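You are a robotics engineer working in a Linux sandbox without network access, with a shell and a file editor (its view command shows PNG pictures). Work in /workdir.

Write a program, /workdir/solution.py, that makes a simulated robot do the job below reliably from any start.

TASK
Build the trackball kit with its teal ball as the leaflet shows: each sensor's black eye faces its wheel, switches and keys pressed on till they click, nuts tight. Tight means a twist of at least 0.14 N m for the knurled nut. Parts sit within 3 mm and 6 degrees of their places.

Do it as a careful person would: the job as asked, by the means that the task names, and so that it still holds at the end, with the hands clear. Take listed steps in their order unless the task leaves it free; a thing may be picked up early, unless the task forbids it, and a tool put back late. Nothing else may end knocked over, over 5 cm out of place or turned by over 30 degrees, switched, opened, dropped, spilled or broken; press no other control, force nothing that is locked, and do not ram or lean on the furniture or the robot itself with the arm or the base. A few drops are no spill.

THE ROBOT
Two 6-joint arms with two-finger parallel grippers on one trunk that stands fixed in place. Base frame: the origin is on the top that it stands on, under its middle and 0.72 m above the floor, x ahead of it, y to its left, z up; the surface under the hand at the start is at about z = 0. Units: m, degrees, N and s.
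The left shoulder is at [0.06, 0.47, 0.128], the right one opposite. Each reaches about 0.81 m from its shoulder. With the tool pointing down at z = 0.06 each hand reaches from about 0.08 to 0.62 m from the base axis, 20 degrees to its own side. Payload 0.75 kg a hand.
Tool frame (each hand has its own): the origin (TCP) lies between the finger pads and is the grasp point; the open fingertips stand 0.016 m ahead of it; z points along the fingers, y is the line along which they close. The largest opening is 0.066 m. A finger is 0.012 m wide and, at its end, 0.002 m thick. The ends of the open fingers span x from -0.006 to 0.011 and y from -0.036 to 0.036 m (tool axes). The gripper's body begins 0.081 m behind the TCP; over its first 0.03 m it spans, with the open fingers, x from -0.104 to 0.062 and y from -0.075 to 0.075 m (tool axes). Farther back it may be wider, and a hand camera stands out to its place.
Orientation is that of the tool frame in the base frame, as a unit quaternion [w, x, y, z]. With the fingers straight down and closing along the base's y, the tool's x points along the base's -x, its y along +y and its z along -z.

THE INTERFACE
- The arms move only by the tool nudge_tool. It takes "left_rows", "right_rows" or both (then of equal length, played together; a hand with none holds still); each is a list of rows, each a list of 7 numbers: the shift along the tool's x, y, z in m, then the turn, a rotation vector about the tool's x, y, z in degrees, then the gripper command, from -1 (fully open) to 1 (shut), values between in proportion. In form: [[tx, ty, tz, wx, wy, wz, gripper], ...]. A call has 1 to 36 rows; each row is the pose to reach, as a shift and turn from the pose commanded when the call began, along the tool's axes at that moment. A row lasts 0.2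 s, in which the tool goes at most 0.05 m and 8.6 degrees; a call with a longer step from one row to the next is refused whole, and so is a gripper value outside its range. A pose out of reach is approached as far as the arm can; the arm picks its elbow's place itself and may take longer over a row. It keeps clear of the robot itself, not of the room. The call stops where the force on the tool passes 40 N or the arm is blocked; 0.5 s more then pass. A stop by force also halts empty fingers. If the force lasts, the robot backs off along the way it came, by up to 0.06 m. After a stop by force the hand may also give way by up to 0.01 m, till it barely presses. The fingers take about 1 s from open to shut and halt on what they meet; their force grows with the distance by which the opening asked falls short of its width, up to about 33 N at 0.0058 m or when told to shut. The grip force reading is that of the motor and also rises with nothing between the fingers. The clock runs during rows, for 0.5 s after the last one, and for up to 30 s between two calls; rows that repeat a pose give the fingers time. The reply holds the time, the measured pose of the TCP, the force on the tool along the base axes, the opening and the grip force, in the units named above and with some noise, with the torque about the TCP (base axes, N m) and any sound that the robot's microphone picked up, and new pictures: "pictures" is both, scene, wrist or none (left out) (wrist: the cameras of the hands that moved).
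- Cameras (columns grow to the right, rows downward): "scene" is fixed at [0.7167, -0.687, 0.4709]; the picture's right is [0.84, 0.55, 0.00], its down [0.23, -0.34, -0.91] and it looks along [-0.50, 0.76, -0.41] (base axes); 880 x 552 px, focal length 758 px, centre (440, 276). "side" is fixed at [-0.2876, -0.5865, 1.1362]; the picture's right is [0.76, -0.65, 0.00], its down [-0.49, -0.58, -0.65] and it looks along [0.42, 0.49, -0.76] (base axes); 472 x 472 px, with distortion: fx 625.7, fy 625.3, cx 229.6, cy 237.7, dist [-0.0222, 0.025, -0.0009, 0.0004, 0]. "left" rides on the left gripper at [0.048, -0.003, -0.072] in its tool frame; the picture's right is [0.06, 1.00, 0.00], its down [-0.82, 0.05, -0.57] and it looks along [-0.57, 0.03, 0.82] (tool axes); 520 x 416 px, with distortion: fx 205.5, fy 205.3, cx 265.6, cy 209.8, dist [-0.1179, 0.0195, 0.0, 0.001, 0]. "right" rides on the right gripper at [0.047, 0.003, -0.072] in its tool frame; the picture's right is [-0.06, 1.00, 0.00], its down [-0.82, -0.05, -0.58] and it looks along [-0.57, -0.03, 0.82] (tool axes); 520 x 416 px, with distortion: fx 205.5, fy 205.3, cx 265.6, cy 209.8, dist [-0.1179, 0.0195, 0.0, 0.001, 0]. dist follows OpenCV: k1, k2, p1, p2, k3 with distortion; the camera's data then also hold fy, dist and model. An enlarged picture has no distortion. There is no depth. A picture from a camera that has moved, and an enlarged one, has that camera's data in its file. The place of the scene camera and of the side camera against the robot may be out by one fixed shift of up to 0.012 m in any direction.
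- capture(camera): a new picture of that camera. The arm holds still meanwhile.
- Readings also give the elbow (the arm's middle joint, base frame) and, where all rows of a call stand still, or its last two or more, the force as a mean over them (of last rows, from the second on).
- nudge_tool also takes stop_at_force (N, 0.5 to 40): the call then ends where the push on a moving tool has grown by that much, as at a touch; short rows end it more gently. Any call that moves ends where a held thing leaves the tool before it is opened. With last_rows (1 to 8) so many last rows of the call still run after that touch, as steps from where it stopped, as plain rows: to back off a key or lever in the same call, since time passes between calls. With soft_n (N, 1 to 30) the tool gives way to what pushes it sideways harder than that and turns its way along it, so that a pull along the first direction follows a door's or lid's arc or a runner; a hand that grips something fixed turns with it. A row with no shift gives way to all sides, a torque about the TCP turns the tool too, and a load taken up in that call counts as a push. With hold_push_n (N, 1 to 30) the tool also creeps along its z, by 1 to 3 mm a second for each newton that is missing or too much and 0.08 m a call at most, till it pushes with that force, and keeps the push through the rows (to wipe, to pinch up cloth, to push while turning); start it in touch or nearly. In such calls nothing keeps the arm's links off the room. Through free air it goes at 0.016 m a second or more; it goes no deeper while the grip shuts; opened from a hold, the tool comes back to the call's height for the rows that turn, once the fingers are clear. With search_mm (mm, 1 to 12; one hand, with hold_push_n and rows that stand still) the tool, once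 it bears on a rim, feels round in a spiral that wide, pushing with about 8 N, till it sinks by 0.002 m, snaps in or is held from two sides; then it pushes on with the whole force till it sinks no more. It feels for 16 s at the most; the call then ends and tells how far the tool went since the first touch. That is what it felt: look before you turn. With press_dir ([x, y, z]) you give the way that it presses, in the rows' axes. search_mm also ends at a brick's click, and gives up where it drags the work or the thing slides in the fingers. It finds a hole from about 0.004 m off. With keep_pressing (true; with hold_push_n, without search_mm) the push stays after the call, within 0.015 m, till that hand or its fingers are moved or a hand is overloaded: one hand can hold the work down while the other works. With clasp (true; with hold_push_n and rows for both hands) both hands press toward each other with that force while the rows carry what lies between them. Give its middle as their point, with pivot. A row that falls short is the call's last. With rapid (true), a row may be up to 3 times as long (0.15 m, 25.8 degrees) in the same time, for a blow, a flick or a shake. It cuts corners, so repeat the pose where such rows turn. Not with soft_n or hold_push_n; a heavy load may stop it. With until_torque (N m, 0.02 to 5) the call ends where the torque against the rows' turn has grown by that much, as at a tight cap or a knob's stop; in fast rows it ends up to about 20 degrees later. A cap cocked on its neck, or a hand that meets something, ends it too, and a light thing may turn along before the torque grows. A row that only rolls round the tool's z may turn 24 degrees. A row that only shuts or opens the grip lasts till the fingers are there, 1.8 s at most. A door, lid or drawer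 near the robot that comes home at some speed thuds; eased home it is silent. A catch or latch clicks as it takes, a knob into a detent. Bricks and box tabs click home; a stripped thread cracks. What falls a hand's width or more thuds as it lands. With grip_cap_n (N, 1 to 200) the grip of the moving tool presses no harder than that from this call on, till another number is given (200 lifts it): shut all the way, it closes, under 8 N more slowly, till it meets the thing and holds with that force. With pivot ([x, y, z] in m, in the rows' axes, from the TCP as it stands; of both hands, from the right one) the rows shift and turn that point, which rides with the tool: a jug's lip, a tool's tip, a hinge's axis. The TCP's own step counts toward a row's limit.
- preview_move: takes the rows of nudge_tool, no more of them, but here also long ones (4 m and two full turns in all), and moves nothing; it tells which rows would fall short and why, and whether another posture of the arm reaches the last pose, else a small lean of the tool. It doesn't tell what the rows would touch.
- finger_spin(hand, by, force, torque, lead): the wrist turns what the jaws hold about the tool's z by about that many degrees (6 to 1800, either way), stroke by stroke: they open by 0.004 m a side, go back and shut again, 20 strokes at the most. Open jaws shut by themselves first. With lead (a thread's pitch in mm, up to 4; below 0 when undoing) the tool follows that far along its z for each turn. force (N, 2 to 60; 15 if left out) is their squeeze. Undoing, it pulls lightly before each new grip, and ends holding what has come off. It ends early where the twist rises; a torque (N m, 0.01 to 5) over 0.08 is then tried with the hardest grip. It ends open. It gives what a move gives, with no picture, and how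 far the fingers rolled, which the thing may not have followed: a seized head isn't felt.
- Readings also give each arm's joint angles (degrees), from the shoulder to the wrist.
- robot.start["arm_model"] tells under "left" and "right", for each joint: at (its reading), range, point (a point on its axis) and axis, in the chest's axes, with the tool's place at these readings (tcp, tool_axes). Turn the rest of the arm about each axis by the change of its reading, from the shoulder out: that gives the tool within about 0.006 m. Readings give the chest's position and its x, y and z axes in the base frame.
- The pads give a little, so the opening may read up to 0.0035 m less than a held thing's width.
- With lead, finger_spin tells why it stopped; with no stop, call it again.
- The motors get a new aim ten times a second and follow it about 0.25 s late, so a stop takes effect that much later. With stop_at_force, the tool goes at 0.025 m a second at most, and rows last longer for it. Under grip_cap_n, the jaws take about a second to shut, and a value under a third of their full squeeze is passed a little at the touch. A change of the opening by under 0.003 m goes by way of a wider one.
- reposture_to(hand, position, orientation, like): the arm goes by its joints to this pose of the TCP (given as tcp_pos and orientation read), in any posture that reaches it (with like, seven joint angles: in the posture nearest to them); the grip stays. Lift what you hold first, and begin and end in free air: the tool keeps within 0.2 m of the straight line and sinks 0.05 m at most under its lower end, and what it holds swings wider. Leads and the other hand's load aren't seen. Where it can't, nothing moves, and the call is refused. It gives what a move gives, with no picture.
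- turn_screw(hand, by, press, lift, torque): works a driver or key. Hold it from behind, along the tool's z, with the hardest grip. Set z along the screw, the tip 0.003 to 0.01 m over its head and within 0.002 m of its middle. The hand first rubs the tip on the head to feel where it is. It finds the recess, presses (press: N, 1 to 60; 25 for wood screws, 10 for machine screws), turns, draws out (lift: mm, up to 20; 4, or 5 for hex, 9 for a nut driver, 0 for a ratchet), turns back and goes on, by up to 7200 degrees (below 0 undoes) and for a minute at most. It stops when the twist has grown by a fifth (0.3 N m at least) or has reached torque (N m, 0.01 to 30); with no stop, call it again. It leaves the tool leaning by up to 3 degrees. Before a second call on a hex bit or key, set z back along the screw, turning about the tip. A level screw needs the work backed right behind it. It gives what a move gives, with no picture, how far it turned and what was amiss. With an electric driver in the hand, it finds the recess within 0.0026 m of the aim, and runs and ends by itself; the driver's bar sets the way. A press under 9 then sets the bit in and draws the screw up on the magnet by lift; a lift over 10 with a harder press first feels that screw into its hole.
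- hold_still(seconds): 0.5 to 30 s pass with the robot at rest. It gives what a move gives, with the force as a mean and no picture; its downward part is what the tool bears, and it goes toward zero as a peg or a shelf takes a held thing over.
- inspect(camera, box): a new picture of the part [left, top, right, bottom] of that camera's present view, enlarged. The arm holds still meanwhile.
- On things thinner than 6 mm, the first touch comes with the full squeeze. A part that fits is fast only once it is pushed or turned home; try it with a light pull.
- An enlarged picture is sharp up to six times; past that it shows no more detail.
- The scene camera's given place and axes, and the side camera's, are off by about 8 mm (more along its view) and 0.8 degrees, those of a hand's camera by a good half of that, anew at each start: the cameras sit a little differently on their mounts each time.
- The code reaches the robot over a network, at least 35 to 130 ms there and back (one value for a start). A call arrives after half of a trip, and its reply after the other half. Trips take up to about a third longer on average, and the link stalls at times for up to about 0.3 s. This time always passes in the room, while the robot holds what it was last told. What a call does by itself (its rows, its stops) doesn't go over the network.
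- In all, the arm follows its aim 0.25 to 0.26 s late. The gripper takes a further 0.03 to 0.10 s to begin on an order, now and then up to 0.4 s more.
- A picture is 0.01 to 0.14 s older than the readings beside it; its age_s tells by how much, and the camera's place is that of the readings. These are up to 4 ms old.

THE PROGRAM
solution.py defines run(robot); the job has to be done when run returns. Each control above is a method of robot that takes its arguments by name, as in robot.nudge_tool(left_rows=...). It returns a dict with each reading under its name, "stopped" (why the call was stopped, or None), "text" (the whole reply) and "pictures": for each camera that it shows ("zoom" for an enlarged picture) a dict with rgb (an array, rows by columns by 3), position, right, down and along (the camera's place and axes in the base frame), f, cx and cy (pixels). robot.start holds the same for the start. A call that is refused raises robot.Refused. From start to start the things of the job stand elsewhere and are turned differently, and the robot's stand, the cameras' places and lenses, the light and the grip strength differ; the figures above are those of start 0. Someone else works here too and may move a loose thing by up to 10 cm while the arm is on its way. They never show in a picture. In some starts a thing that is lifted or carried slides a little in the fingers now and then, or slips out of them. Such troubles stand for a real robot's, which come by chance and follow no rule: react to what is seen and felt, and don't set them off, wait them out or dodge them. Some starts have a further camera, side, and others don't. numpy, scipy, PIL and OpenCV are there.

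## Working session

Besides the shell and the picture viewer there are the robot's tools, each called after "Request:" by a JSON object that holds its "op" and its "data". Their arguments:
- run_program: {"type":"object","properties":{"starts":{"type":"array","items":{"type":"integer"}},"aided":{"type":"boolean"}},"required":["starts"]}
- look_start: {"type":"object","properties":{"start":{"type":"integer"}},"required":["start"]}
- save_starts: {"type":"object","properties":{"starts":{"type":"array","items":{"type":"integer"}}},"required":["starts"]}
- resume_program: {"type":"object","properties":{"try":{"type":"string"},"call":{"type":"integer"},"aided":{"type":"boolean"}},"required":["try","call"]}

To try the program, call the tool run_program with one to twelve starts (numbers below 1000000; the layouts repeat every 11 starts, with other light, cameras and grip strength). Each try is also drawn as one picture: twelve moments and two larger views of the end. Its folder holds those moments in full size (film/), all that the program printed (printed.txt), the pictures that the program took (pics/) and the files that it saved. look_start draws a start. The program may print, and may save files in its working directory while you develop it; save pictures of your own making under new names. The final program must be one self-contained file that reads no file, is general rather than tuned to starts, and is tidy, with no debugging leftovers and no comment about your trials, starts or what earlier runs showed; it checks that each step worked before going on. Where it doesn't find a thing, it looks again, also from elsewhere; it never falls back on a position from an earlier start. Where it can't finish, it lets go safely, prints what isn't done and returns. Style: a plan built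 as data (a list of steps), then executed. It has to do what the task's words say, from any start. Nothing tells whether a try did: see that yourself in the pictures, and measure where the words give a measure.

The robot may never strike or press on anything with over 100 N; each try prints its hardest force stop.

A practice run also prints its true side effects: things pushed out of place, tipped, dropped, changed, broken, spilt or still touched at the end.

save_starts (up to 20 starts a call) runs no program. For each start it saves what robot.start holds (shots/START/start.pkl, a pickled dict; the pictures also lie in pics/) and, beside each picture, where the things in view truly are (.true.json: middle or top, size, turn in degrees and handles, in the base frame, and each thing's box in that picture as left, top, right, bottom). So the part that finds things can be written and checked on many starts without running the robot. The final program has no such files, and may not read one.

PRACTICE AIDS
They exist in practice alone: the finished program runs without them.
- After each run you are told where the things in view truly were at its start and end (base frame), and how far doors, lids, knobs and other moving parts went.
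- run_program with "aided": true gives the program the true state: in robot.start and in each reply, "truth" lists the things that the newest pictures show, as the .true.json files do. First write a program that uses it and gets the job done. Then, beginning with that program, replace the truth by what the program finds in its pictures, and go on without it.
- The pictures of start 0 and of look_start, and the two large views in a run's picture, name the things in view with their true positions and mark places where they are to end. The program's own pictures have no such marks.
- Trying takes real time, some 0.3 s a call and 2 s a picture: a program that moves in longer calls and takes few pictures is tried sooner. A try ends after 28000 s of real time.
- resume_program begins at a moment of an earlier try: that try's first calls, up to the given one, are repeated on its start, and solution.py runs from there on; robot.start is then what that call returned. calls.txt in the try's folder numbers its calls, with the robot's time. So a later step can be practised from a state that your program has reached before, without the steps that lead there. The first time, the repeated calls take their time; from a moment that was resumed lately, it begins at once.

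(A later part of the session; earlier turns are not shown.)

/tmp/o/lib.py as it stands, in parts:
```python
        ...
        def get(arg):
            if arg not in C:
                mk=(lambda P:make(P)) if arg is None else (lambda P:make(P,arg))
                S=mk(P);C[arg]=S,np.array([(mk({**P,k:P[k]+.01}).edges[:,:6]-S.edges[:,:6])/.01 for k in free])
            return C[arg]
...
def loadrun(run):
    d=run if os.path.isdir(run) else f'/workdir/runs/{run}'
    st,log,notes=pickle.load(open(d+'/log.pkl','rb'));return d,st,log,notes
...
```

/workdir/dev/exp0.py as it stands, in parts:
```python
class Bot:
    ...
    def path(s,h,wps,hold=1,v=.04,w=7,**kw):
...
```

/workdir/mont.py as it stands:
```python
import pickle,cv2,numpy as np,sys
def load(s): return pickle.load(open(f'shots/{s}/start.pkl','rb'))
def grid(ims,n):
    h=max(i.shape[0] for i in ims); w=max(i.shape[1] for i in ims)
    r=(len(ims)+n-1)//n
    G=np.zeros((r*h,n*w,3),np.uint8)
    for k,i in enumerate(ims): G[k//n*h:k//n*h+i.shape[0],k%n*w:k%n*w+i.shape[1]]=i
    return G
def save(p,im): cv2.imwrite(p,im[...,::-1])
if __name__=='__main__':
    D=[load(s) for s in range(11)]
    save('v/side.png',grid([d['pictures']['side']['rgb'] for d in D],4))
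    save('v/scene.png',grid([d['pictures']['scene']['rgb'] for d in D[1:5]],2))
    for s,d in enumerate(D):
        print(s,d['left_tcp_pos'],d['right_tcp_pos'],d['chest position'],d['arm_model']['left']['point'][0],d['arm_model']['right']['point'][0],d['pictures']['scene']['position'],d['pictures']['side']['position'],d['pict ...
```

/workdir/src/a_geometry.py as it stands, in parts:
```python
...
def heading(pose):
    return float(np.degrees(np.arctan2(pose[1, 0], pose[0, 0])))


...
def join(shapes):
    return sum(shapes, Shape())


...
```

```bash
cd /workdir; cat src/j_builder.py
```

```text
# ---------------------------------------------------------------- building

CONFIRMED, PLAIN = 0.42, 0.6  # the least quality of a fit at close range, and of one that needs no paint
ATTEMPTS = 9
ASIDES = ((0, 0), (0, 0), (0.9, 0), (-0.9, 0), (0, 0.9), (0, -0.9))  # a part that won't go in is offered off centre
TALLEST_PART = 52.0  # hands cross above this everywhere, since loose things may have been moved
NUT_WIDTH = 20.0
STROKE = 130.0  # a nut is turned from this angle of the wrist on one side to the same on the other
TIGHT_TWIST, AMPLE_TWIST = 0.19, 0.27  # N m; a tight nut takes 0.14, the rest allows for the reading's noise


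@dataclass
class Load:
    """A thing in the fingers, with its pose in the tool's frame."""
    thing: Thing
    route: Route
    in_hand: np.ndarray
    width: float
    quality: float = 0.75

    def tool_for(self, pose):
        return pose @ inverse(self.in_hand)


class Builder:
    def __init__(self, robot):
        self.robot = robot
        self.sounds = []  # heard during the present step
        self.arms = [Arm(robot, side, self.sounds) for side in ("left", "right")]
        self.bench = Bench(self.arms)
        self.scout = Scout(self.arms, self.bench)
        self.arm, self.load = self.arms[0], None
        self.remaining = list(PLAN)
        self.seat = None  # of the present step's part, once it sits there

    def travel(self, target):
        """Rise, cross over everything on the way, and come down on the target."""
        arm, start = self.arm, self.arm.pose
        self.scout.make_way(arm)
        relief = Relief(self.bench.shape(), self.bench.clutter)
        heights = np.maximum(np.maximum(relief.padded, relief.clutter), TALLEST_PART)
        points = np.vstack([HAND_POINTS, fill(finger_shape(arm.width), (3, 2, 3))])
        if self.load:
            points = np.vstack([points, carry(self.load.in_hand, self.load.thing.kind.shape.corners())])
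        inward = [shift(np.clip(LANE_X - pose[0, 3], -80, 100)) @ pose for pose in (start, target)]
        ways = []
        for way in ([], inward[:1], inward[1:], inward):
            way = [start, *way, target]
            poses = np.vstack([arm.links.between(a, b, np.linspace(0, 1, 20)) for a, b in itertools.pairwise(way)])
            level = (poses[:, 2, 3] - relief.headroom(heights, poses, points)).max() + 12
            if all(arm.leeway(pose) > 0 for pose in way[1:-1]):
                ways.append((level + 25 * len(way), min(level, LANE_Z), way))
        _, level, way = min(ways, key=lambda option: option[0])
        way = [shift(z=max(0.0, level - pose[2, 3])) @ pose for pose in way]
        arm.move(*way, target)

    def measure(self, thing, deviation, afresh=False):
        """Bring the thing's pose up to date from a close look; give how far it changed."""
        kind, before = thing.kind, thing.pose
        if before[2, 2] < 0.99 and not kind.axle:
            deviation = np.maximum(deviation, spread(0, 0, deviation[0], 3, 3, 0))
        view = self.arm.look(thing.middle, kind.radius + 2.5 * deviation[0] + 3)
        blockers = self.bench.around(thing.middle, without=thing)
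        found = judge(view, kind, track(view, kind.shape, thing.pose, deviation, blockers), blockers)
        if afresh:
            other = recognise(view, kind, thing.middle, 20, blockers, kind in self.bench.upset and not found.evident)
            found = other if other.likeness > found.likeness + 0.05 else found
        NOTE("measure", kind.name, found.likeness, found.pose, twist_between(before, found.pose), found.quality)
        if found.quality < (CONFIRMED if found.likeness > 0.7 * RECOGNISED else PLAIN):
            self.bench.discard(thing)
            raise Setback(f"the {kind.name} is not where it was seen")
        thing.pose = found.pose
        return np.linalg.norm(carry(thing.pose, kind.hull) - carry(before, kind.hull), axis=1).max()

    def hover(self, thing, route, height):
        """The route's hold on the thing, raised until the fingertips are that high above it."""
        tool = thing.pose @ route.grip
        return shift(z=thing.shape.corners()[:, 2].max() + height - carry(tool, TIPS)[2]) @ tool

    def approach(self, step):
        """Bring a hand over the handiest part for the step; give the part and its route."""
        self.scout.locate([later.kind for later in self.remaining])
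        for _ in range(3):
            things = [thing for thing in self.bench.loose if thing.kind is step.kind]
            if not things:
                raise Setback(f"no {step.kind.name} was found")
            astray = [thing for thing in things if length((thing.pose - self.bench.base @ step.seat)[:3, 3]) < 40]
            options = [(thing, plan_route(self.arms, self.bench, thing, step)) for thing in astray or things]
            thing, route = min(options, key=lambda option: option[1].cost)
            if not np.isfinite(route.cost):
                self.bench.discard(thing)
                raise Setback(f"no hand can get hold of the {step.kind.name}")
            NOTE("route", step.name, route.arm.side, route.cost, route.width, route.gaps, route.end=="seat", route.grip, route.target)
            self.arm = route.arm
            self.arm.set_opening(route.width + 2 * route.gaps[0])
            self.travel(self.hover(thing, route, 25 + 0.6 * thing.kind.radius))
            if self.measure(thing, spread(6, 6, 3, 1, 1, 5), afresh=True) < 12:
                return thing, route
        raise Setback(f"the {step.kind.name} does not stay in one place")

    def pick(self, thing, route):
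        arm = self.arm
        arm.move(self.hover(thing, route, 8))
        self.measure(thing, spread(2, 2, 2, 0.7, 0.7, 3))
        self.bench.upset.append(thing.kind)
        arm.lower(shift(z=3) @ thing.pose @ route.grip)
        self.measure(thing, spread(1.5, 1.5, 1, 0.5, 0.5, 2))
        arm.lower(thing.pose @ route.grip)
        NOTE("grasp", twist_between(thing.pose @ route.grip, arm.pose), inverse(arm.pose) @ thing.pose)
        arm.relax()
        arm.set_opening(0)
        NOTE("shut", arm.width, route.width, arm.reply[arm.side + "_gripper_force"])
        if not -5 < arm.width - route.width < 2.5:
            self.bench.misgrips.append(thing.pose @ route.grip)
            raise Setback(f"the fingers did not close on the {thing.kind.name}")
        self.load = Load(thing, route, inverse(route.grip), arm.width)
        self.bench.loose.remove(thing)
        arm.move(shift(z=18) @ arm.pose, pace=5)
        self.check_hold()
        if thing.kind.axle and self.drags_forks():
            self.sink(thing.pose)
            self.let_go()
            raise Setback(f"the fingers caught a fork beside the {thing.kind.name}")

    def drags_forks(self):
        self.measure_load()
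        pose = self.arm.pose @ self.load.in_hand
        sight = self.arm.look(pose[:3, 3], 30), IDLER_FORKS, self.load.thing.kind.shape.at(pose).only_solids()
        NOTE("info", "forks", 100 * refine([sight], pose, spread(1, 1, 1, 5, 5, 2)).quality)
        return refine([sight], pose, spread(1, 1, 1, 5, 5, 2)).quality > CONFIRMED + 0.05

    def holds_load(self):
        return self.arm.width > self.load.width - 4

    def check_hold(self):
        if not self.holds_load():
            raise Setback(f"the {self.load.thing.kind.name} slipped out of the fingers")

    def measure_load(self):
        """Bring the pose in the hand up to date."""
        self.check_hold()
        arm, load, kind = self.arm, self.load, self.load.thing.kind
        view = arm.look(carry(arm.pose @ load.in_hand, kind.middle), kind.radius + 8)
        view = view.placed(arm.mount, finger_shape(arm.width).only_solids())
        fit = track(view, kind.shape, load.in_hand, spread(1.5, 0.7, 1.2, 3, 4, 5), level=False)
        if fit.quality < load.quality - 0.08:
            pivot = shift(PAD, 0, FINGERTIP - 3)
            guesses = [pivot @ spin(y=swing) @ inverse(pivot) @ load.in_hand for swing in range(-36, 37, 9)]
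            fits = [track(view, kind.shape, guess, spread(4, 0.7, 3, 3, 5, 2), level=False) for guess in guesses]
            fit = max([fit] + [other for other in fits if other.quality > fit.quality + 0.06], key=lambda f: f.quality)
        NOTE("load", kind.name, fit.quality, arm.pose @ fit.pose, twist_between(inverse(load.route.grip), fit.pose))
        if fit.quality < CONFIRMED:
            raise Setback(f"the {kind.name} is not seen well in the fingers")
        load.in_hand, load.quality = fit.pose, fit.quality

    def measure_kit(self, spot, kit_pose, deviation, blockers=None):
        """The kit's pose as this hand sees it from here, best known near the spot."""
        arm = self.arm
        view = arm.look(spot, max(60, self.remaining[0].kind.radius + 20))
        blockers = blockers or self.load.thing.kind.shape.at(arm.pose @ self.load.in_hand)
        centre = frame(kit_pose, spot)
        fit = track(view, self.bench.kit.at(inverse(centre) @ kit_pose), centre, deviation, blockers.only_solids())
        NOTE("kit", fit.quality, fit.pose @ inverse(centre) @ kit_pose, twist_between(centre, fit.pose), len(PLAN) - len(self.remaining))
        if fit.quality < CONFIRMED:
            raise Setback("the base is not where it was seen")
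        return fit.pose @ inverse(centre) @ kit_pose

    def sink(self, target, firmest=2.0, beyond=3.0):
        """Lower the load until it rests on something, at most a little beyond the target."""
        arm, tool, push = self.arm, self.load.tool_for(target), 0.0
        while push <= firmest and (left := arm.pose[2, 3] - tool[2, 3]) > -beyond and self.holds_load():
            sunk = arm.steer(tool, min(2.5, left + beyond + 1), self.load.in_hand[:3, 3], push=push, free=False)
            push = push + 2 if sunk < 0.8 else max(push - 2, 0) if sunk > 3.5 else push
            NOTE("sink", push, twist_between(target, arm.pose @ self.load.in_hand))

    def let_go(self):
        arm, load = self.arm, self.load
        arm.relax(keep=0.6 if self.latched() else -0.3)
        load.thing.pose, self.load = arm.pose @ load.in_hand, None
        self.bench.loose.append(load.thing)
        arm.set_opening(load.route.width + 2 * load.route.gaps[1])
        arm.move(self.hover(load.thing, load.route, 8), pace=6)

    def set_down(self, target):
        self.travel(self.load.tool_for(shift(z=20) @ target))
        self.check_hold()
        self.arm.move(self.load.tool_for(shift(z=9) @ target))
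        self.sink(target)
        self.let_go()

    def insert(self, step, seat):
        """Line the load up over its seat by sight and lower it in; give the kit's pose as seen from here."""
        arm, load, kit_pose = self.arm, self.load, self.bench.base
        self.travel(load.tool_for(shift(z=step.entry + 25) @ kit_pose @ seat))
        self.measure_load()
        kit_pose = self.measure_kit((kit_pose @ seat)[:3, 3], kit_pose, spread(3, 3, 1.5, 0.5, 0.5, 1.5))
        for aside in ASIDES:
            if arm.leeway(load.tool_for(shift(z=step.drop) @ kit_pose @ seat)) < -2:
                raise Setback(f"the {step.name} has turned too far in the fingers")
            arm.move(load.tool_for(shift(z=step.entry + 14) @ kit_pose @ seat))
            arm.lower(load.tool_for(shift(z=step.entry + 6) @ kit_pose @ seat), load.in_hand[:3, 3])
            self.measure_load()
            kit_pose = self.measure_kit((kit_pose @ seat)[:3, 3], kit_pose, spread(1, 1, 1, 0.4, 0.4, 0.7))
            target = shift(*aside, step.drop) @ kit_pose @ seat
            if step.kind is BALLS:
                arm.lower(load.tool_for(target))
                return kit_pose
            self.sink(target, firmest=4, beyond=1.3)
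            if not self.holds_load():
                return kit_pose
            self.measure_load()
            NOTE("info", "left", self.height_over(target), "".join(self.sounds))
            if step.finish == "click" and self.height_over(target) < step.entry - 2.5:
                self.press(load.tool_for(target), load.in_hand[:3, 3])
            if not self.is_home(target):
                arm.relax()
            if self.is_home(target):
                return kit_pose
            arm.move(shift(z=step.entry + 5 - self.height_over(target)) @ arm.pose, pace=5)
        raise Setback(f"the {step.name} does not go in")

    def height_over(self, target):
        return self.arm.pose[2, 3] - self.load.tool_for(target)[2, 3]

    def is_home(self, target):
        return self.height_over(target) < 2.5 or self.latched()

    def latched(self):
        heard = " ".join(self.sounds)
        return heard.rfind("snap") > heard.rfind("pop")

    def press(self, tool, point):
        """Press down with a point of the tool, ever harder until a click is heard, and once more after that."""
        for force in (7, 10, 14):
            home = self.latched()
            self.arm.steer(tool, 2.0, point, push=force, free=False)
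            NOTE("press", force, shift(*(self.arm.pose - tool)[:3, 3]), self.arm.reply["text"])
            if home:
                break

    def press_on_top(self, thing):
        """Press a thing that is no longer held with the tips of the shut fingers."""
        arm, opening = self.arm, self.arm.width
        top = np.r_[thing.middle[:2], thing.shape.corners()[:, 2].max()]
        tool = shift(*(top - carry(arm.pose, TIPS))) @ arm.pose
        arm.set_opening(0)
        arm.lower(shift(z=1.5) @ tool)
        self.press(tool, TIPS)
        arm.move(shift(z=8) @ tool, pace=5)
        arm.set_opening(opening)

    def round_nut(self, nut):
        """The hand upright over the nut, with its present roll and the fingertips low on the knurl."""
        arm = self.arm
        angles = arm.angles_for(shift(*nut.pose[:3, 3]) @ DOWN @ shift(z=-FINGERTIP - 3))
        return arm.pose_at(np.r_[angles[:5], arm.angles[5]])

    def wrench(self, friction):
        """Turn the held nut on by degrees, until it resists amply or the fingers slip; give the greatest twist."""
        arm, start, twists = self.arm, self.arm.pose, [0.0]
        while (len(twists) < 12 and max(twists) < AMPLE_TWIST and arm.width > NUT_WIDTH - 2
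               and length((arm.pose - start)[:2, 3]) < 2):
            twists.append(arm.inch() - friction)
        NOTE("info", "wrench", 100 * friction, 100 * np.array(twists), "w", arm.width, (arm.pose - start)[:3, 3])
        return max(twists)

    def tighten(self, nut):
        """Screw the nut down in strokes, each lined up by sight, until it has resisted amply or twice enough."""
        arm = self.arm
        arm.set_opening(NUT_WIDTH + 14)
        self.travel(shift(z=22) @ self.round_nut(nut))
        friction = np.mean([arm.inch() for _ in range(5)][1:])
        self.measure(nut, spread(3, 3, 2, 0.5, 0.5, 5))
        arm.lower(self.round_nut(nut))
        arm.roll_freely(STROKE)
        twists = [0.0]
        for _ in range(24):
            self.measure(nut, spread(2, 2, 1.5, 0.5, 0.5, 5))
            arm.drive([self.round_nut(nut)], rest=True)
            arm.set_opening(0)
            NOTE("info", "stroke", carry(inverse(arm.pose), nut.pose[:3, 3]), "w", arm.width)
            if abs(arm.width - NUT_WIDTH) > 2:
                raise Setback("the fingers did not close on the nut")
            arm.drive([arm.pose], push=2, free=False)
            resisted = arm.roll(np.degrees(arm.angles[5]) + STROKE, pace=11, until_torque=0.1)["stopped"]
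            NOTE("info", "to", np.degrees(arm.angles[5]), carry(inverse(arm.pose), nut.pose[:3, 3]), "w", arm.width)
            twists.append(self.wrench(friction) if resisted else 0.0)
            arm.relax()
            arm.set_opening(NUT_WIDTH + 14)
            arm.drive([self.round_nut(nut)], rest=True)
            arm.roll_freely(STROKE)
            if twists[-1] > AMPLE_TWIST or sorted(twists)[-2] > TIGHT_TWIST:
                arm.move(shift(z=20) @ arm.pose, pace=6)
                return
        raise Setback("the nut does not get tight")

    def faces_away(self, sensor):
        view, blockers = self.arm.look(sensor.middle, 25), self.bench.around(sensor.middle, without=sensor)
        right, wrong = (paint_agreement(view, SENSOR.at(sensor.pose @ spin(z=turn)), blockers) for turn in (0, 180))
        return wrong > right + 0.1

    def check_seat(self, thing, step, seat, kit_pose):
        thing.pose = kit_pose @ seat
        self.arm.move(shift(z=10 + 0.4 * thing.kind.radius) @ self.arm.pose)
        kit_pose = self.measure_kit(thing.pose[:3, 3], kit_pose, spread(2, 2, 1, 0.4, 0.4, 2), thing.shape)
        self.bench.base = levelled(kit_pose)
        thing.pose = kit_pose @ seat
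        self.measure(thing, spread(2, 2, 1, 3, 3, 5))
        NOTE("seated", step.name, twist_between(seat, inverse(kit_pose) @ thing.pose))
        offsets = carry(thing.pose, thing.kind.hull) - carry(kit_pose @ seat, thing.kind.hull)
        if offsets[:, 2].max() > step.slack or length(offsets.mean(0)[:2]) > 4:
            raise Setback(f"the {step.name} does not sit in its place")
        if step.kind is SENSORS and self.faces_away(thing):
            thing.pose = thing.pose @ spin(z=180)
            raise Setback(f"the {step.name} faces away from its wheel")
        if step.finish == "click" and not self.latched():
            raise Setback(f"the {step.name} has not clicked home")

    def place(self, step):
        """Bring a part to the step's seat; give the seat as the part came to be turned in it."""
        for _ in range(7):
            thing, route = self.approach(step)
            self.pick(thing, route)
            if route.end == "table":
                self.measure_load()
                self.set_down(route.target)
                continue
            seat = shift(z=-step.drop) @ inverse(self.bench.base) @ route.target
            kit_pose = self.insert(step, seat)
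            self.let_go()
            if route.end == "seat":
                if step.finish == "click" and not self.latched():
                    self.press_on_top(thing)
                self.check_seat(thing, step, seat, kit_pose)
                self.bench.loose.remove(thing)
                self.bench.upset.remove(thing.kind)
                return seat
        raise Setback(f"the {step.name} could not be turned the right way")

    def carry_out(self, step):
        seat = self.seat = self.place(step) if self.seat is None else self.seat
        if step.finish == "tighten":
            nut, seat = Thing(step.kind, self.bench.base @ seat), shift(z=-THREAD) @ seat
            self.tighten(nut)
            dragged = shift(*(nut.pose - self.bench.base @ seat)[:2, 3]) @ self.bench.base
            self.check_seat(nut, step, seat, dragged)
        self.bench.kit += step.kind.shape.at(seat)
        self.bench.seated.append(Thing(step.kind, seat))
        self.seat = None
        self.sounds.clear()

    def recover(self):
        """Get the hand clear, see where the kit stands, and set any load down on a free place of the table."""
        arm = self.arm
        if self.load:
            arm.set_opening(0)
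            self.load.width = arm.width
            if arm.width < 1:
                self.bench.lost.append(Thing(self.load.thing.kind, arm.pose))
                self.load = None
        else:
            arm.set_opening(arm.width + 8)
        arm.move(shift(z=np.clip(130 - arm.pose[2, 3], 0, 30)) @ arm.pose, pace=6)
        if self.bench.base is not None:
            self.scout.follow_base()
        if self.load:
            thing = self.load.thing
            [spot] = free_spots(Relief(self.bench.shape(), self.bench.clutter), thing.kind, [thing.middle[:2]])
            self.set_down(shift(*(spot - thing.middle[:2]), -thing.shape.corners()[:, 2].min()) @ thing.pose)

    def attempt(self, action):
        try:
            action()
        except (Setback, self.robot.Refused, np.linalg.LinAlgError) as setback:
            print(f"setback: {setback}")
            NOTE("setback", str(setback))
            return False
        return True

    def persist(self, action):
        """Try an action until it works, a few times at most, with the hands cleared after each failure."""
        for _ in range(ATTEMPTS):
            if self.attempt(action):
                return True
            if not any(self.attempt(self.recover) for _ in range(3)):
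                break
        return False

    def survey(self):
        self.scout.calibrate()
        self.scout.take_stock([step.kind for step in self.remaining])
        NOTE('loose',[(t.kind.name,t.likeness,t.pose) for t in self.bench.loose]); cv2.imwrite('clutter.png',np.uint8(np.clip(self.bench.clutter*2,0,255)))

    def build(self):
        """Carry out the plan's steps in their order; give those that are left undone."""
        if self.persist(self.survey):
            while self.remaining and self.persist(lambda: self.carry_out(self.remaining[0])):
                self.remaining.pop(0)
        self.attempt(self.scout.make_way)
        return self.remaining


def run(robot):
    undone = Builder(robot).build()
    print("not done: " + ", ".join(step.name for step in undone) if undone else "the trackball is built")
```

```bash
cd /workdir/dev; cat lg.py | head -30; cat pm.py | head -40; ls ../runs | tail -13; python3 lg.py 039_start303 "" | grep -n -i -E "plate|setback" | head -60
```

```text
from lib import *
np.set_printoptions(precision=1)
def f(x): return ' '.join(f'{v:.1f}' for v in np.ravel(x))
def show(run,only=None,kinds=None):
    d,st,log,notes=loadrun(run);cur='';last=''
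    for n in notes:
        k=n[1]
        if k=='route': cur=n[2]
        if only and not any(o in cur for o in only): continue
        if kinds and k not in kinds: continue
        if k=='route': s=f'\n== {n[2]} {n[3]} c{n[4]:.0f} w{n[5]} g{f(n[6])} {"" if n[7] else "RELAY "+f(n[9][:2,3])}'
        elif k=='measure': s=f'meas {n[3]:.2f} z{n[4][2,3]:.1f} [{f(n[5]*D57)}]'
        elif k=='grasp': s=f'grasp [{f(n[2]*D57)}]'
        elif k=='shut': s=f'shut {n[2]:.1f}'
        elif k=='load': s=f'load {n[3]:.2f} [{f(n[5]*D57)}]'
        elif k=='kit': s=f'kit {n[2]:.2f} [{f(n[4]*D57)}]'
        elif k=='sink': s=f'{"sink " if last!=k else ""}p{n[2]:.0f}({f(n[3][:3])})'
        elif k=='press': s=f'press {n[2]} {f(n[3][:3,3])} {"CLICK" if "click" in n[4] else ""} F{f(log[n[0]-1][2][[q for q in log[n[0]-1][1] if "rows" in q][0][:-4]+"force"])}'
        elif k=='seated': s=f'SEATED [{f(n[3]*D57)}]'
        elif k=='spin': s='spin '+n[2].split('left_tcp')[0][:330].replace('\n',' ')+f(n[3][:3,3])
        elif k in('setback','cpu','info'): s=k.upper()+' '+' '.join(x if isinstance(x,str) else f(x) for x in n[2:])
        else: continue
        print((s if k=='sink' and last==k else f'{s} @{n[0]}' if k in('route','setback','load','measure') else s),end='; ');last=k
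    print()
if __name__=='__main__': show(sys.argv[1],sys.argv[2].split(',') if len(sys.argv)>2 and sys.argv[2] else None,sys.argv[3].split(',') if len(sys.argv)>3 else None)
from lib import *
# pm.py run:call ... : pictures with the fit noted right after them, from several runs
ims=[];C={}
for a in sys.argv[2:]:
    run,c=a.split(':');run=f'{sys.argv[1]}_start{run}'
    if run not in C: C[run]=calibrated(run)
    A,view,st,log,notes,base=C[run]
    if c[0]=='s': c=[n[0] for n in notes if n[1]=='setback'][int(c[1:])]
    c=int(c)
    while log[c-1][0]!='inspect': c-=1
    v=view(c-1);im=v.rgb.copy()
    for n in notes:
        if n[0]==c and n[1] in('measure','load'): draw(v,KINDS[n[2]].shape.at(n[4]),im=im)
        if n[0]==c and n[1]=='kit': draw(v,(BASE+join(s.kind.shape.at(s.seat) for s in PLAN[:n[5]])).at(n[3]),im=im)
        if n[1]=='lead' and n[5]==c-1: k,l,p=max(n[4],key=lambda x:x[1]);draw(v,KINDS[k].shape.at(p),im=im)
    cv2.putText(im,f'{run[-3:]}:{c}',(2,16),0,.6,(255,255,255),2);ims.append(im)
save('v/a.png',grid(ims,3 if len(ims)!=4 else 2))
038_start306
038_start307
039_start297
039_start298
039_start299
039_start300
039_start301
039_start302
039_start303
039_start304
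039_start305
039_start306
039_start307
7:== yellow key right c3 w26 g7.0 7.0  @392; meas 0.87 z0.3 [0.5 0.7 0.0 2.4 -0.4 -0.1] @398; meas 0.70 z0.1 [-0.1 0.2 -0.1 -0.5 -0.1 -0.1] @400; meas 0.59 z-0.6 [0.2 0.7 -0.7 -0.5 -0.2 -0.2] @406; grasp [-0.1 0.3 -0.4 1.3 0.3 0.2]; shut 25.3; load 0.76 [1.5 -0.2 -1.9 1.0 5.7 -0.0] @413; kit 0.72 [-0.2 -0.8 0.8 0.2 0.3 0.0]; load 0.76 [1.5 -0.2 -1.9 1.0 5.9 0.1] @420; kit 0.70 [-0.0 0.0 -0.4 -0.1 -0.1 -0.0]; sink p0(0.2 0.4 11.7); p0(0.8 0.9 9.6); p0(0.8 0.9 7.7); p0(0.9 1.2 6.1); p0(-0.1 -0.2 3.9); p0(0.5 0.4 1.9); p0(0.8 0.8 0.5); p2(0.8 0.9 0.4); p4(0.7 0.9 0.3); p6(0.7 1.1 0.2); load 0.79 [1.5 -0.2 -1.8 0.8 5.9 -0.0] @432; INFO left 0.1 snap; press 7 0.5 0.9 0.1  F-1.3 0.7 10.1; kit 0.75 [0.5 0.9 -0.4 0.0 0.3 0.3]; meas 0.86 z38.5 [-0.0 -0.2 1.3 1.7 0.5 -0.4] @439; SEATED [-0.1 -0.2 1.3 1.7 0.5 -0.4]; INFO STEP top plate; 
8:== top plate left c4 w20.6 g7.0 7.0  @439; meas 0.75 z-1.1 [0.4 1.4 -1.4 0.3 -0.3 -0.2] @445; meas 0.02 z-2.1 [1.4 -1.1 -1.0 -0.1 -0.0 -5.1] @447; SETBACK the top plate is not where it was seen @447; INFO follow 0.6 0.8 -0.3 -0.2 -0.0 -0.0 -0.0; INFO follow 0.6 -0.1 0.0 -0.2 0.0 -0.0 0.0; 
9:== top plate left c39 w20.6 g7.0 7.0  @466; meas 0.53 z-1.2 [0.6 1.9 -1.4 0.2 -0.4 -0.1] @470; meas 0.51 z-0.5 [0.2 0.1 0.8 0.0 0.1 0.1] @472; meas 0.65 z-0.5 [-0.3 -0.1 -0.0 0.1 0.0 -0.1] @477; grasp [-0.3 0.3 0.2 -0.0 -0.4 -0.3]; shut 20.2; SETBACK stopped in row 5 (left hand): the held thing left the tool; the commanded pose is now the measured one @482; INFO follow 0.6 -0.4 0.2 0.0 0.0 -0.0 -0.0; INFO follow 0.6 0.1 0.1 -0.0 0.0 -0.0 0.0; 
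10:== top plate left c12 w20.6 g7.0 7.0  @498; meas 0.60 z-0.9 [0.2 1.6 -1.1 0.2 -0.3 -0.1] @502; meas 0.55 z-0.5 [0.4 -0.3 0.4 0.1 -0.0 0.0] @504; meas 0.69 z-0.5 [-0.5 0.3 -0.0 0.0 0.1 0.0] @509; grasp [0.4 0.3 -0.6 0.1 -0.2 -0.3]; shut 20.2; SETBACK stopped in row 6 (left hand): the held thing left the tool; the commanded pose is now the measured one @515; INFO follow 0.6 0.0 -0.4 0.1 -0.0 -0.0 -0.0; INFO follow 0.6 -0.0 0.0 0.1 0.0 -0.0 0.0; 
11:== top plate left c7 w20.6 g7.0 7.0  @533; meas 0.73 z-0.8 [-0.1 1.3 -0.9 0.2 -0.3 -0.2] @536; meas 0.65 z-0.6 [0.3 -0.1 0.2 0.1 0.2 0.0] @538; meas 0.67 z-0.6 [0.1 0.4 0.1 0.2 -0.0 0.0] @543; grasp [-0.3 0.6 -0.4 -0.0 0.3 -0.0]; shut 20.1; load 0.25 [-1.5 0.3 0.0 7.6 10.1 14.5] @552; SETBACK the top plate is not seen well in the fingers @552; INFO follow 0.6 -0.3 -0.1 0.1 -0.0 -0.0 -0.0; INFO follow 0.6 -0.0 -0.0 -0.1 -0.0 -0.0 0.0; SETBACK stopped in row 23 (left hand): the held thing left the tool; the commanded pose is now the measured one @561; INFO follow 0.6 0.5 0.0 -0.1 -0.0 -0.0 -0.0; INFO follow 0.6 -0.1 -0.0 -0.1 0.0 -0.0 0.0; 
12:== top plate left c3 w20.6 g7.0 7.0  @576; meas 0.74 z-0.9 [0.6 0.5 -1.2 0.3 -0.3 -0.2] @580; meas 0.68 z-0.7 [-0.0 0.1 0.2 0.1 0.0 0.2] @582; meas 0.69 z-0.6 [0.3 0.2 0.1 0.0 0.2 -0.1] @588; grasp [-0.0 -0.5 0.5 -0.3 -0.3 -0.0]; shut 19.9; load 0.80 [0.0 0.2 -0.3 0.4 0.0 0.0] @594; kit 0.61 [0.6 0.1 -0.9 -0.0 0.0 0.2]; load 0.79 [0.0 0.2 -0.3 0.4 0.0 0.0] @600; kit 0.70 [0.4 0.2 0.3 -0.1 -0.1 0.0]; sink p0(0.2 -0.8 30.2); p0(1.1 0.0 28.5); p0(0.4 0.3 25.7); p0(0.4 0.2 24.2); p0(0.5 -0.4 23.2); p0(0.2 -0.3 22.0); p0(-0.3 0.3 19.9); p0(0.1 0.1 18.1); p0(0.3 -0.3 16.1); p0(-0.0 0.1 13.8); p0(-0.1 -0.5 11.2); p0(-0.1 0.5 7.8); p0(0.2 -0.3 6.5); p0(0.1 0.9 2.0); p0(0.4 -0.0 0.8); p2(0.4 -0.2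 0.7); p2(0.5 -0.1 -0.8); p4(0.4 -0.2 -0.9); p6(0.4 -0.1 -1.1); load 0.75 [-0.1 -0.3 -2.4 3.5 -0.4 0.2] @621; INFO left -1.0 ; kit 0.69 [-0.7 0.2 1.3 0.4 0.0 -0.0]; meas 0.77 z47.6 [1.4 -0.5 -1.1 -0.5 0.2 -0.3] @627; SEATED [1.4 -0.6 -1.1 -0.5 0.2 -0.3]; INFO STEP first nut; 
13:== first nut left c3 w22 g7.0 7.0  @627; meas 0.60 z1.9 [0.3 -0.4 1.8 -0.3 -0.2 0.1] @631; meas 0.50 z1.4 [-0.3 0.0 -0.4 -0.2 0.3 0.0] @633; meas 0.50 z1.3 [-0.1 -0.0 -0.1 -0.2 0.4 -0.0] @638; grasp [-0.8 0.6 -2.5 0.3 -0.6 0.2]; shut 20.4; INFO DROP tumble 0.0 0.0; SETBACK the nut slipped out of the fingers @648; INFO follow 0.6 -0.3 -0.7 -1.0 0.0 0.0 -0.0; INFO follow 0.7 -0.1 0.0 -0.9 0.0 0.0 0.0; 
15:== second nut left c9 w22 g10.0 7.0  @811; meas 0.59 z8.5 [-1.7 0.0 3.1 -2.8 -0.6 -4.8] @815; meas 0.67 z8.0 [1.1 -0.7 -0.4 -0.7 0.2 2.9] @817; meas 0.64 z8.1 [0.7 -0.1 0.1 -0.6 -0.8 0.3] @822; grasp [0.9 0.2 0.7 0.3 0.7 -0.5]; shut 20.6; INFO DROP second nut 8.0 23.0; SETBACK the nut slipped out of the fingers @827; INFO follow 0.6 -1.2 -1.5 -1.1 0.0 0.0 -0.0; INFO follow 0.6 -0.1 0.1 -0.9 0.0 0.0 0.0; INFO follow 0.6 0.1 -0.0 -0.9 0.0 0.0 -0.0; INFO follow 0.6 -0.4 0.1 -0.9 0.0 0.0 0.0; 
```

```bash
cd /workdir/dev; python3 pm.py 039 303:470 303:477 303:502 303:509 303:543 303:552; ls ../runs/039_start303 ../runs/039_start303/film; python3 - <<'E'
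from lib import *
d,st,log,notes=loadrun('039_start303')
np.set_printoptions(precision=1,suppress=True)
for n in notes:
    if 460<n[0]<600 and n[1] in('route',): print(n[0],n[1],n[2],n[3],'grip\n',n[8],'\ntarget',n[9][:3,3])
    if 460<n[0]<600 and n[1]=='measure': print(n[0],n[4][:3,3],heading(n[4]))
for c in list(range(478,484))+list(range(511,517))+list(range(545,552))+[560,561]:
    name,a,r=log[c-1][:3]
    if name=='nudge_tool': print(c,len(a.get('left_rows',[])),1000*np.array(r['left_tcp_pos']),r['left_force'],r['left_ft_torque'],r['left_gripper_width'],r['stopped'],r.get('heard'))
E
```

```text
../runs/039_start303:
calls.txt
clutter.png
film
film.png
log.pkl
pics
printed.txt
solution.py

../runs/039_start303/film:
00_0s.png
01_55s.png
02_108s.png
03_165s.png
04_278s.png
05_433s.png
06_665s.png
07_871s.png
08_1077s.png
09_1264s.png
10_1560s.png
11_1879s.png
466 route top plate left grip
 [[  1.   -0.    0.3  -5.8]
 [ -0.   -1.   -0.  -36.7]
 [  0.3   0.   -1.   17.1]
 [  0.    0.    0.    1. ]] 
target [296.9   8.7  48. ]
470 [ 81.9 356.1  -1.2] 75.13648824804812
472 [ 82.1 356.3  -0.5] 75.1992057008091
477 [ 81.8 356.2  -0.5] 75.14642765634899
498 route top plate left grip
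 [[  1.   -0.    0.3  -5.8]
 [ -0.   -1.   -0.  -36.7]
 [  0.3   0.   -1.   17.1]
 [  0.    0.    0.    1. ]] 
target [296.6   9.   48. ]
502 [ 81.1 347.5  -0.9] 73.82591747676427
504 [ 81.6 347.2  -0.5] 73.8700721596603
509 [ 81.1 347.5  -0.5] 73.87238077307833
533 route top plate left grip
 [[ -1.    0.    0.    3. ]
 [  0.    1.   -0.  -36.7]
 [ -0.    0.   -1.   18.3]
 [  0.    0.    0.    1. ]] 
target [296.6   8.6  48. ]
536 [ 88.4 326.7  -0.8] 73.38517991514242
538 [ 88.7 326.5  -0.6] 73.39589841704642
543 [ 88.8 327.   -0.6] 73.40157866033977
576 route top plate left grip
 [[  1.   -0.   -0.   -3. ]
 [ -0.   -1.    0.  -36.7]
 [ -0.    0.   -1.   18.3]
 [  0.    0.    0.    1. ]] 
target [296.7   8.5  48. ]
580 [ 94.8 217.6  -0.9] 67.0311090904315
582 [ 94.8 217.7  -0.7] 67.26703902743046
588 [ 95.1 217.9  -0.6] 67.20468860655403
478 1 [122.8 335.8  16.9] [0.3, -2.4, 3.8] [0.09, 0.1, -0.03] 0.0348 None None
479 1 [122.8 336.   16.5] [-1.2, -0.6, -1.9] [0.04, -0.09, 0.05] 0.0348 None None
480 1 [122.7 335.9  16.5] [0.3, 2.1, 0.0] [0.06, -0.06, -0.02] 0.0202 None None
481 7 [123.4 336.7  34.2] [0.6, 0.8, -1.1] [-0.12, -0.07, -0.09] 0.0201 None None
482 19 [124.  334.4  87.1] [1.5, -1.0, 3.3] [0.06, 0.04, -0.07] 0.0 stopped in row 5 (left hand): the held thing left the tool; the commanded pose is now the measured one None
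483 1 [124.  334.3  86.7] [0.6, -1.1, 3.0] [0.13, 0.05, -0.07] 0.0 None None
511 1 [122.4 326.3  15.9] [1.0, -0.4, 2.5] [-0.07, 0.04, 0.02] 0.0346 None None
512 1 [122.  326.3  15.8] [-0.6, 2.9, 1.4] [0.02, -0.05, -0.04] 0.0342 None None
513 1 [121.  325.9  15.9] [-1.2, 0.5, 0.6] [0.15, -0.07, 0.06] 0.0202 None None
514 7 [121.1 325.3  33.7] [-0.4, 0.2, -2.6] [-0.1, -0.06, 0.03] 0.0202 None None
515 19 [122.9 322.3 102.1] [-1.1, -1.0, 2.3] [0.0, 0.06, -0.09] 0.0003 stopped in row 6 (left hand): the held thing left the tool; the commanded pose is now the measured one None
516 1 [123.1 322.1 100. ] [0.1, -1.0, 3.7] [0.14, 0.05, -0.1] 0.0003 None None
545 1 [131.2 316.6  17.1] [0.2, -1.9, -0.4] [-0.08, -0.07, -0.1] 0.0345 None None
546 1 [131.1 316.4  17. ] [-2.1, 2.8, 1.2] [0.11, 0.0, -0.03] 0.0345 None None
547 1 [131.5 316.3  17. ] [-3.8, 0.6, 1.0] [0.12, -0.06, 0.05] 0.0201 None None
548 7 [131.6 317.6  34.4] [-2.7, 0.5, -3.2] [-0.1, -0.12, 0.04] 0.0201 None None
549 22 [169.6 261.3 200.1] [-4.0, 4.8, -4.6] [0.15, -0.02, 0.07] 0.0207 None None
550 22 [266.5 102.6 200.3] [-5.9, 9.3, -5.0] [-0.06, -0.02, 0.06] 0.0207 None None
551 21 [301.9  44.1 119.1] [-0.1, 0.2, 0.5] [0.11, 0.01, 0.01] 0.0207 None None
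560 0 [304.3 477.8 199.8] [-0.4, -1.3, -0.9] [0.03, 0.02, 0.06] 0.0207 None None
561 23 [127.6 215.4  38.9] [-0.6, 0.4, -1.9] [-0.11, -0.06, 0.0] 0.0 stopped in row 23 (left hand): the held thing left the tool; the commanded pose is now the measured one None
```

View /workdir/dev/v/a.png

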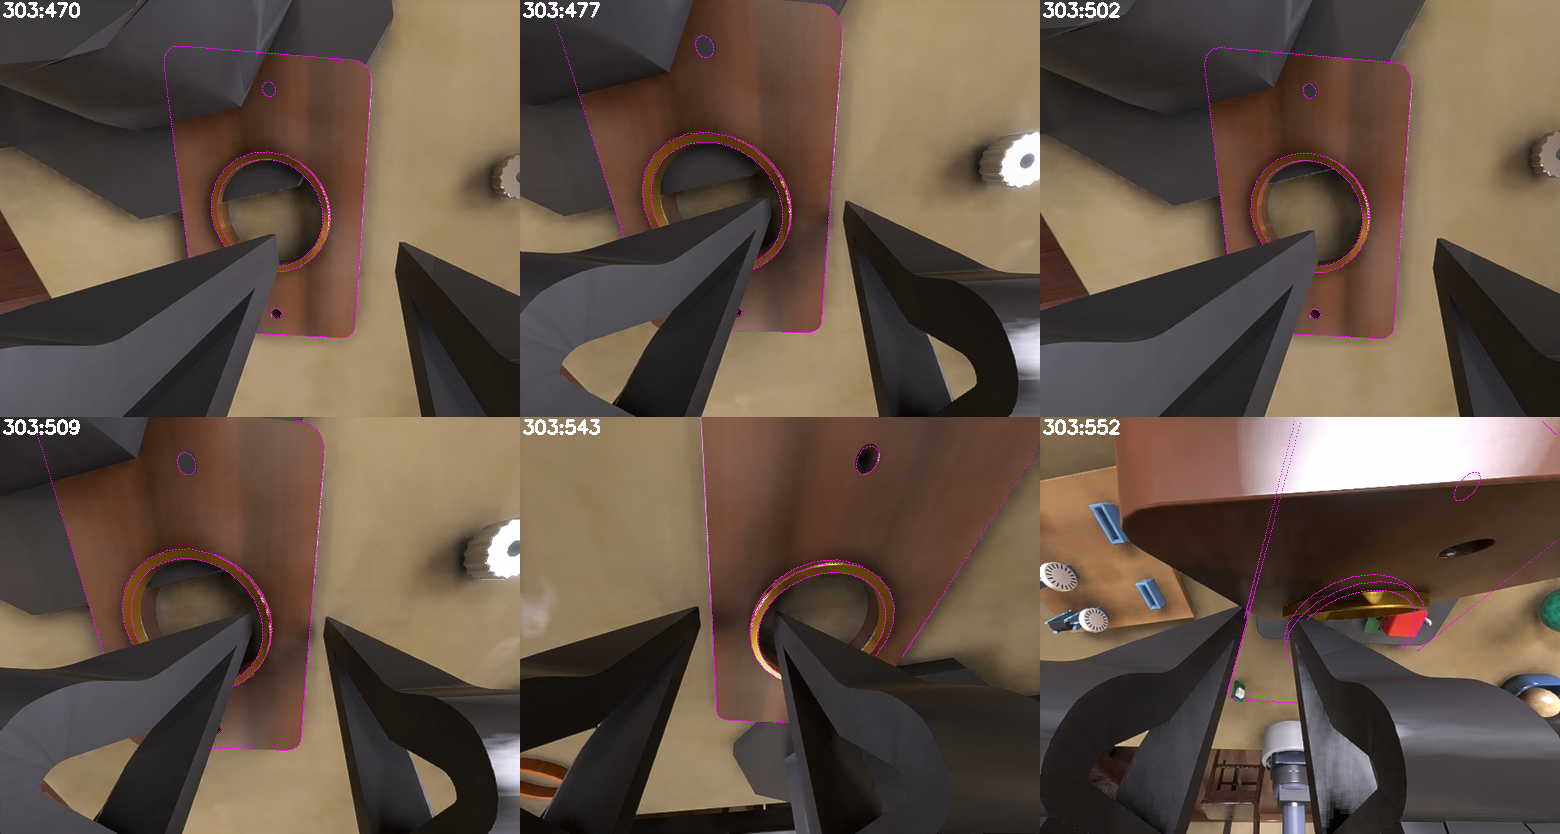

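```bash
cd /workdir/dev; python3 - <<'E'
from lib import *
import glob,os
for run in sorted(glob.glob('../runs/039_start*')):
    r=os.path.basename(run)
    d,st,log,notes=loadrun(r)
    out=[]
    for i,n in enumerate(notes):
        if n[1]=='measure' and n[2]=='nut':
            tilt=np.degrees(np.arccos(np.clip(n[4][2,2],-1,1)))
            rej=i+1<len(notes) and notes[i+1][1]=='setback' and 'not where' in notes[i+1][2]
            if tilt>20 or rej: out.append(f"{n[0]}:t{tilt:.0f} z{n[4][2,3]:.0f} q{n[6]:.2f} l{n[3]:.2f}{' REJ' if rej else ''}")
        if n[1]=='load' and n[2]=='nut' and n[3]<0.5: out.append(f"{n[0]}:LOAD q{n[3]:.2f}")
    print(r,'; '.join(out))
E
```

```text
039_start297 619:t90 z13 q0.41 l0.30 REJ; 636:t90 z10 q0.41 l0.26 REJ; 792:t90 z-10 q0.38 l0.23 REJ
039_start298 
039_start299 630:t108 z4 q0.47 l0.41; 632:t114 z5 q0.35 l0.20 REJ; 652:t109 z7 q0.48 l0.41; 654:t112 z9 q0.36 l0.22 REJ; 678:t90 z7 q0.56 l0.46; 680:t90 z7 q0.50 l0.38; 685:t90 z8 q0.53 l0.40; 823:t91 z11 q0.63 l0.31; 825:t90 z11 q0.68 l0.38; 828:t91 z11 q0.71 l0.61
039_start300 685:t179 z15 q0.60 l0.50; 688:t178 z15 q0.60 l0.52; 690:t179 z15 q0.61 l0.54; 695:t178 z16 q0.55 l0.44; 833:t128 z18 q0.52 l0.30; 835:t127 z18 q0.51 l0.35; 840:t127 z17 q0.51 l0.35; 860:LOAD q0.45; 873:t90 z8 q0.55 l0.45; 875:t90 z9 q0.47 l0.33; 880:t90 z8 q0.55 l0.42; 922:LOAD q0.49
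039_start301 619:t51 z5 q0.68 l0.44; 621:t51 z5 q0.66 l0.35; 626:t51 z5 q0.71 l0.45; 664:t0 z-1 q0.41 l0.33 REJ; 686:t178 z15 q0.80 l0.71; 688:t178 z15 q0.77 l0.69; 692:t178 z15 q0.72 l0.66; 714:t92 z-6 q0.59 l0.47; 718:t90 z10 q0.65 l0.56; 722:t96 z18 q0.53 l0.48; 724:t88 z16 q0.43 l0.35; 729:t92 z19 q0.43 l0.30
039_start302 617:t90 z9 q0.58 l0.32; 619:t90 z10 q0.56 l0.26; 624:t90 z10 q0.56 l0.31; 650:t91 z2 q0.53 l0.39; 652:t88 z4 q0.53 l0.39; 669:t88 z8 q0.62 l0.43; 701:t91 z9 q0.44 l0.36; 703:t91 z9 q0.38 l0.28 REJ; 723:t91 z14 q0.44 l0.34; 725:t91 z10 q0.48 l0.32; 731:t90 z10 q0.47 l0.31; 740:LOAD q0.48
039_start303 815:t50 z8 q0.66 l0.59; 817:t50 z8 q0.76 l0.67; 822:t51 z8 q0.82 l0.64; 977:t179 z17 q0.58 l0.30; 979:t180 z17 q0.48 l0.29; 984:t180 z17 q0.44 l0.26; 990:LOAD q0.48; 1004:t91 z12 q0.50 l0.46; 1006:t90 z11 q0.48 l0.33; 1011:t90 z11 q0.51 l0.35; 1030:t90 z11 q0.56 l0.33; 1032:t90 z12 q0.62 l0.56; 1037:t91 z12 q0.60 l0.52
039_start304 
039_start305 
039_start306 807:t96 z-2 q0.58 l0.44; 810:t91 z-3 q0.56 l0.46; 812:t90 z-1 q0.48 l0.37; 815:t90 z1 q0.46 l0.34; 820:LOAD q0.46; 833:t92 z12 q0.44 l0.27; 836:t90 z10 q0.44 l0.32; 838:t90 z10 q0.41 l0.20 REJ; 858:t90 z10 q0.61 l0.55; 860:t90 z11 q0.60 l0.50; 866:t90 z11 q0.67 l0.64
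039_start307 656:t90 z10 q0.69 l0.47; 658:t90 z10 q0.78 l0.63; 664:t91 z10 q0.73 l0.60; 788:t51 z17 q0.65 l0.38; 790:t51 z17 q0.60 l0.27; 792:t51 z17 q0.58 l0.26; 806:t51 z17 q0.74 l0.63; 808:t51 z18 q0.71 l0.60; 810:t50 z17 q0.72 l0.63; 824:t51 z17 q0.72 l0.48; 826:t51 z17 q0.72 l0.46; 828:t51 z17 q0.70 l0.42; 842:t52 z19 q0.72 l0.64; 844:t50 z20 q0.70 l0.53; 846:t50 z20 q0.72 l0.47; 859:t53 z20 q0.68 l0.63; 861:t50 z20 q0.69 l0.56; 867:t45 z21 q0.11 l0.05 REJ; 898:t51 z17 q0.60 l0.44; 900:t51 z17 q0.58 l0.40; 902:t51 z17 q0.60 l0.42; 917:t51 z18 q0.57 l0.41; 919:t51 z18 q0.60 l0.45; 922:t51 z18 q0.57 l0.40
```

```bash
cd /workdir/dev; python3 pm.py 039 297:619 297:636 297:792 299:630 299:654 299:680 302:703 306:838 307:828
```

```text
(no output)
```

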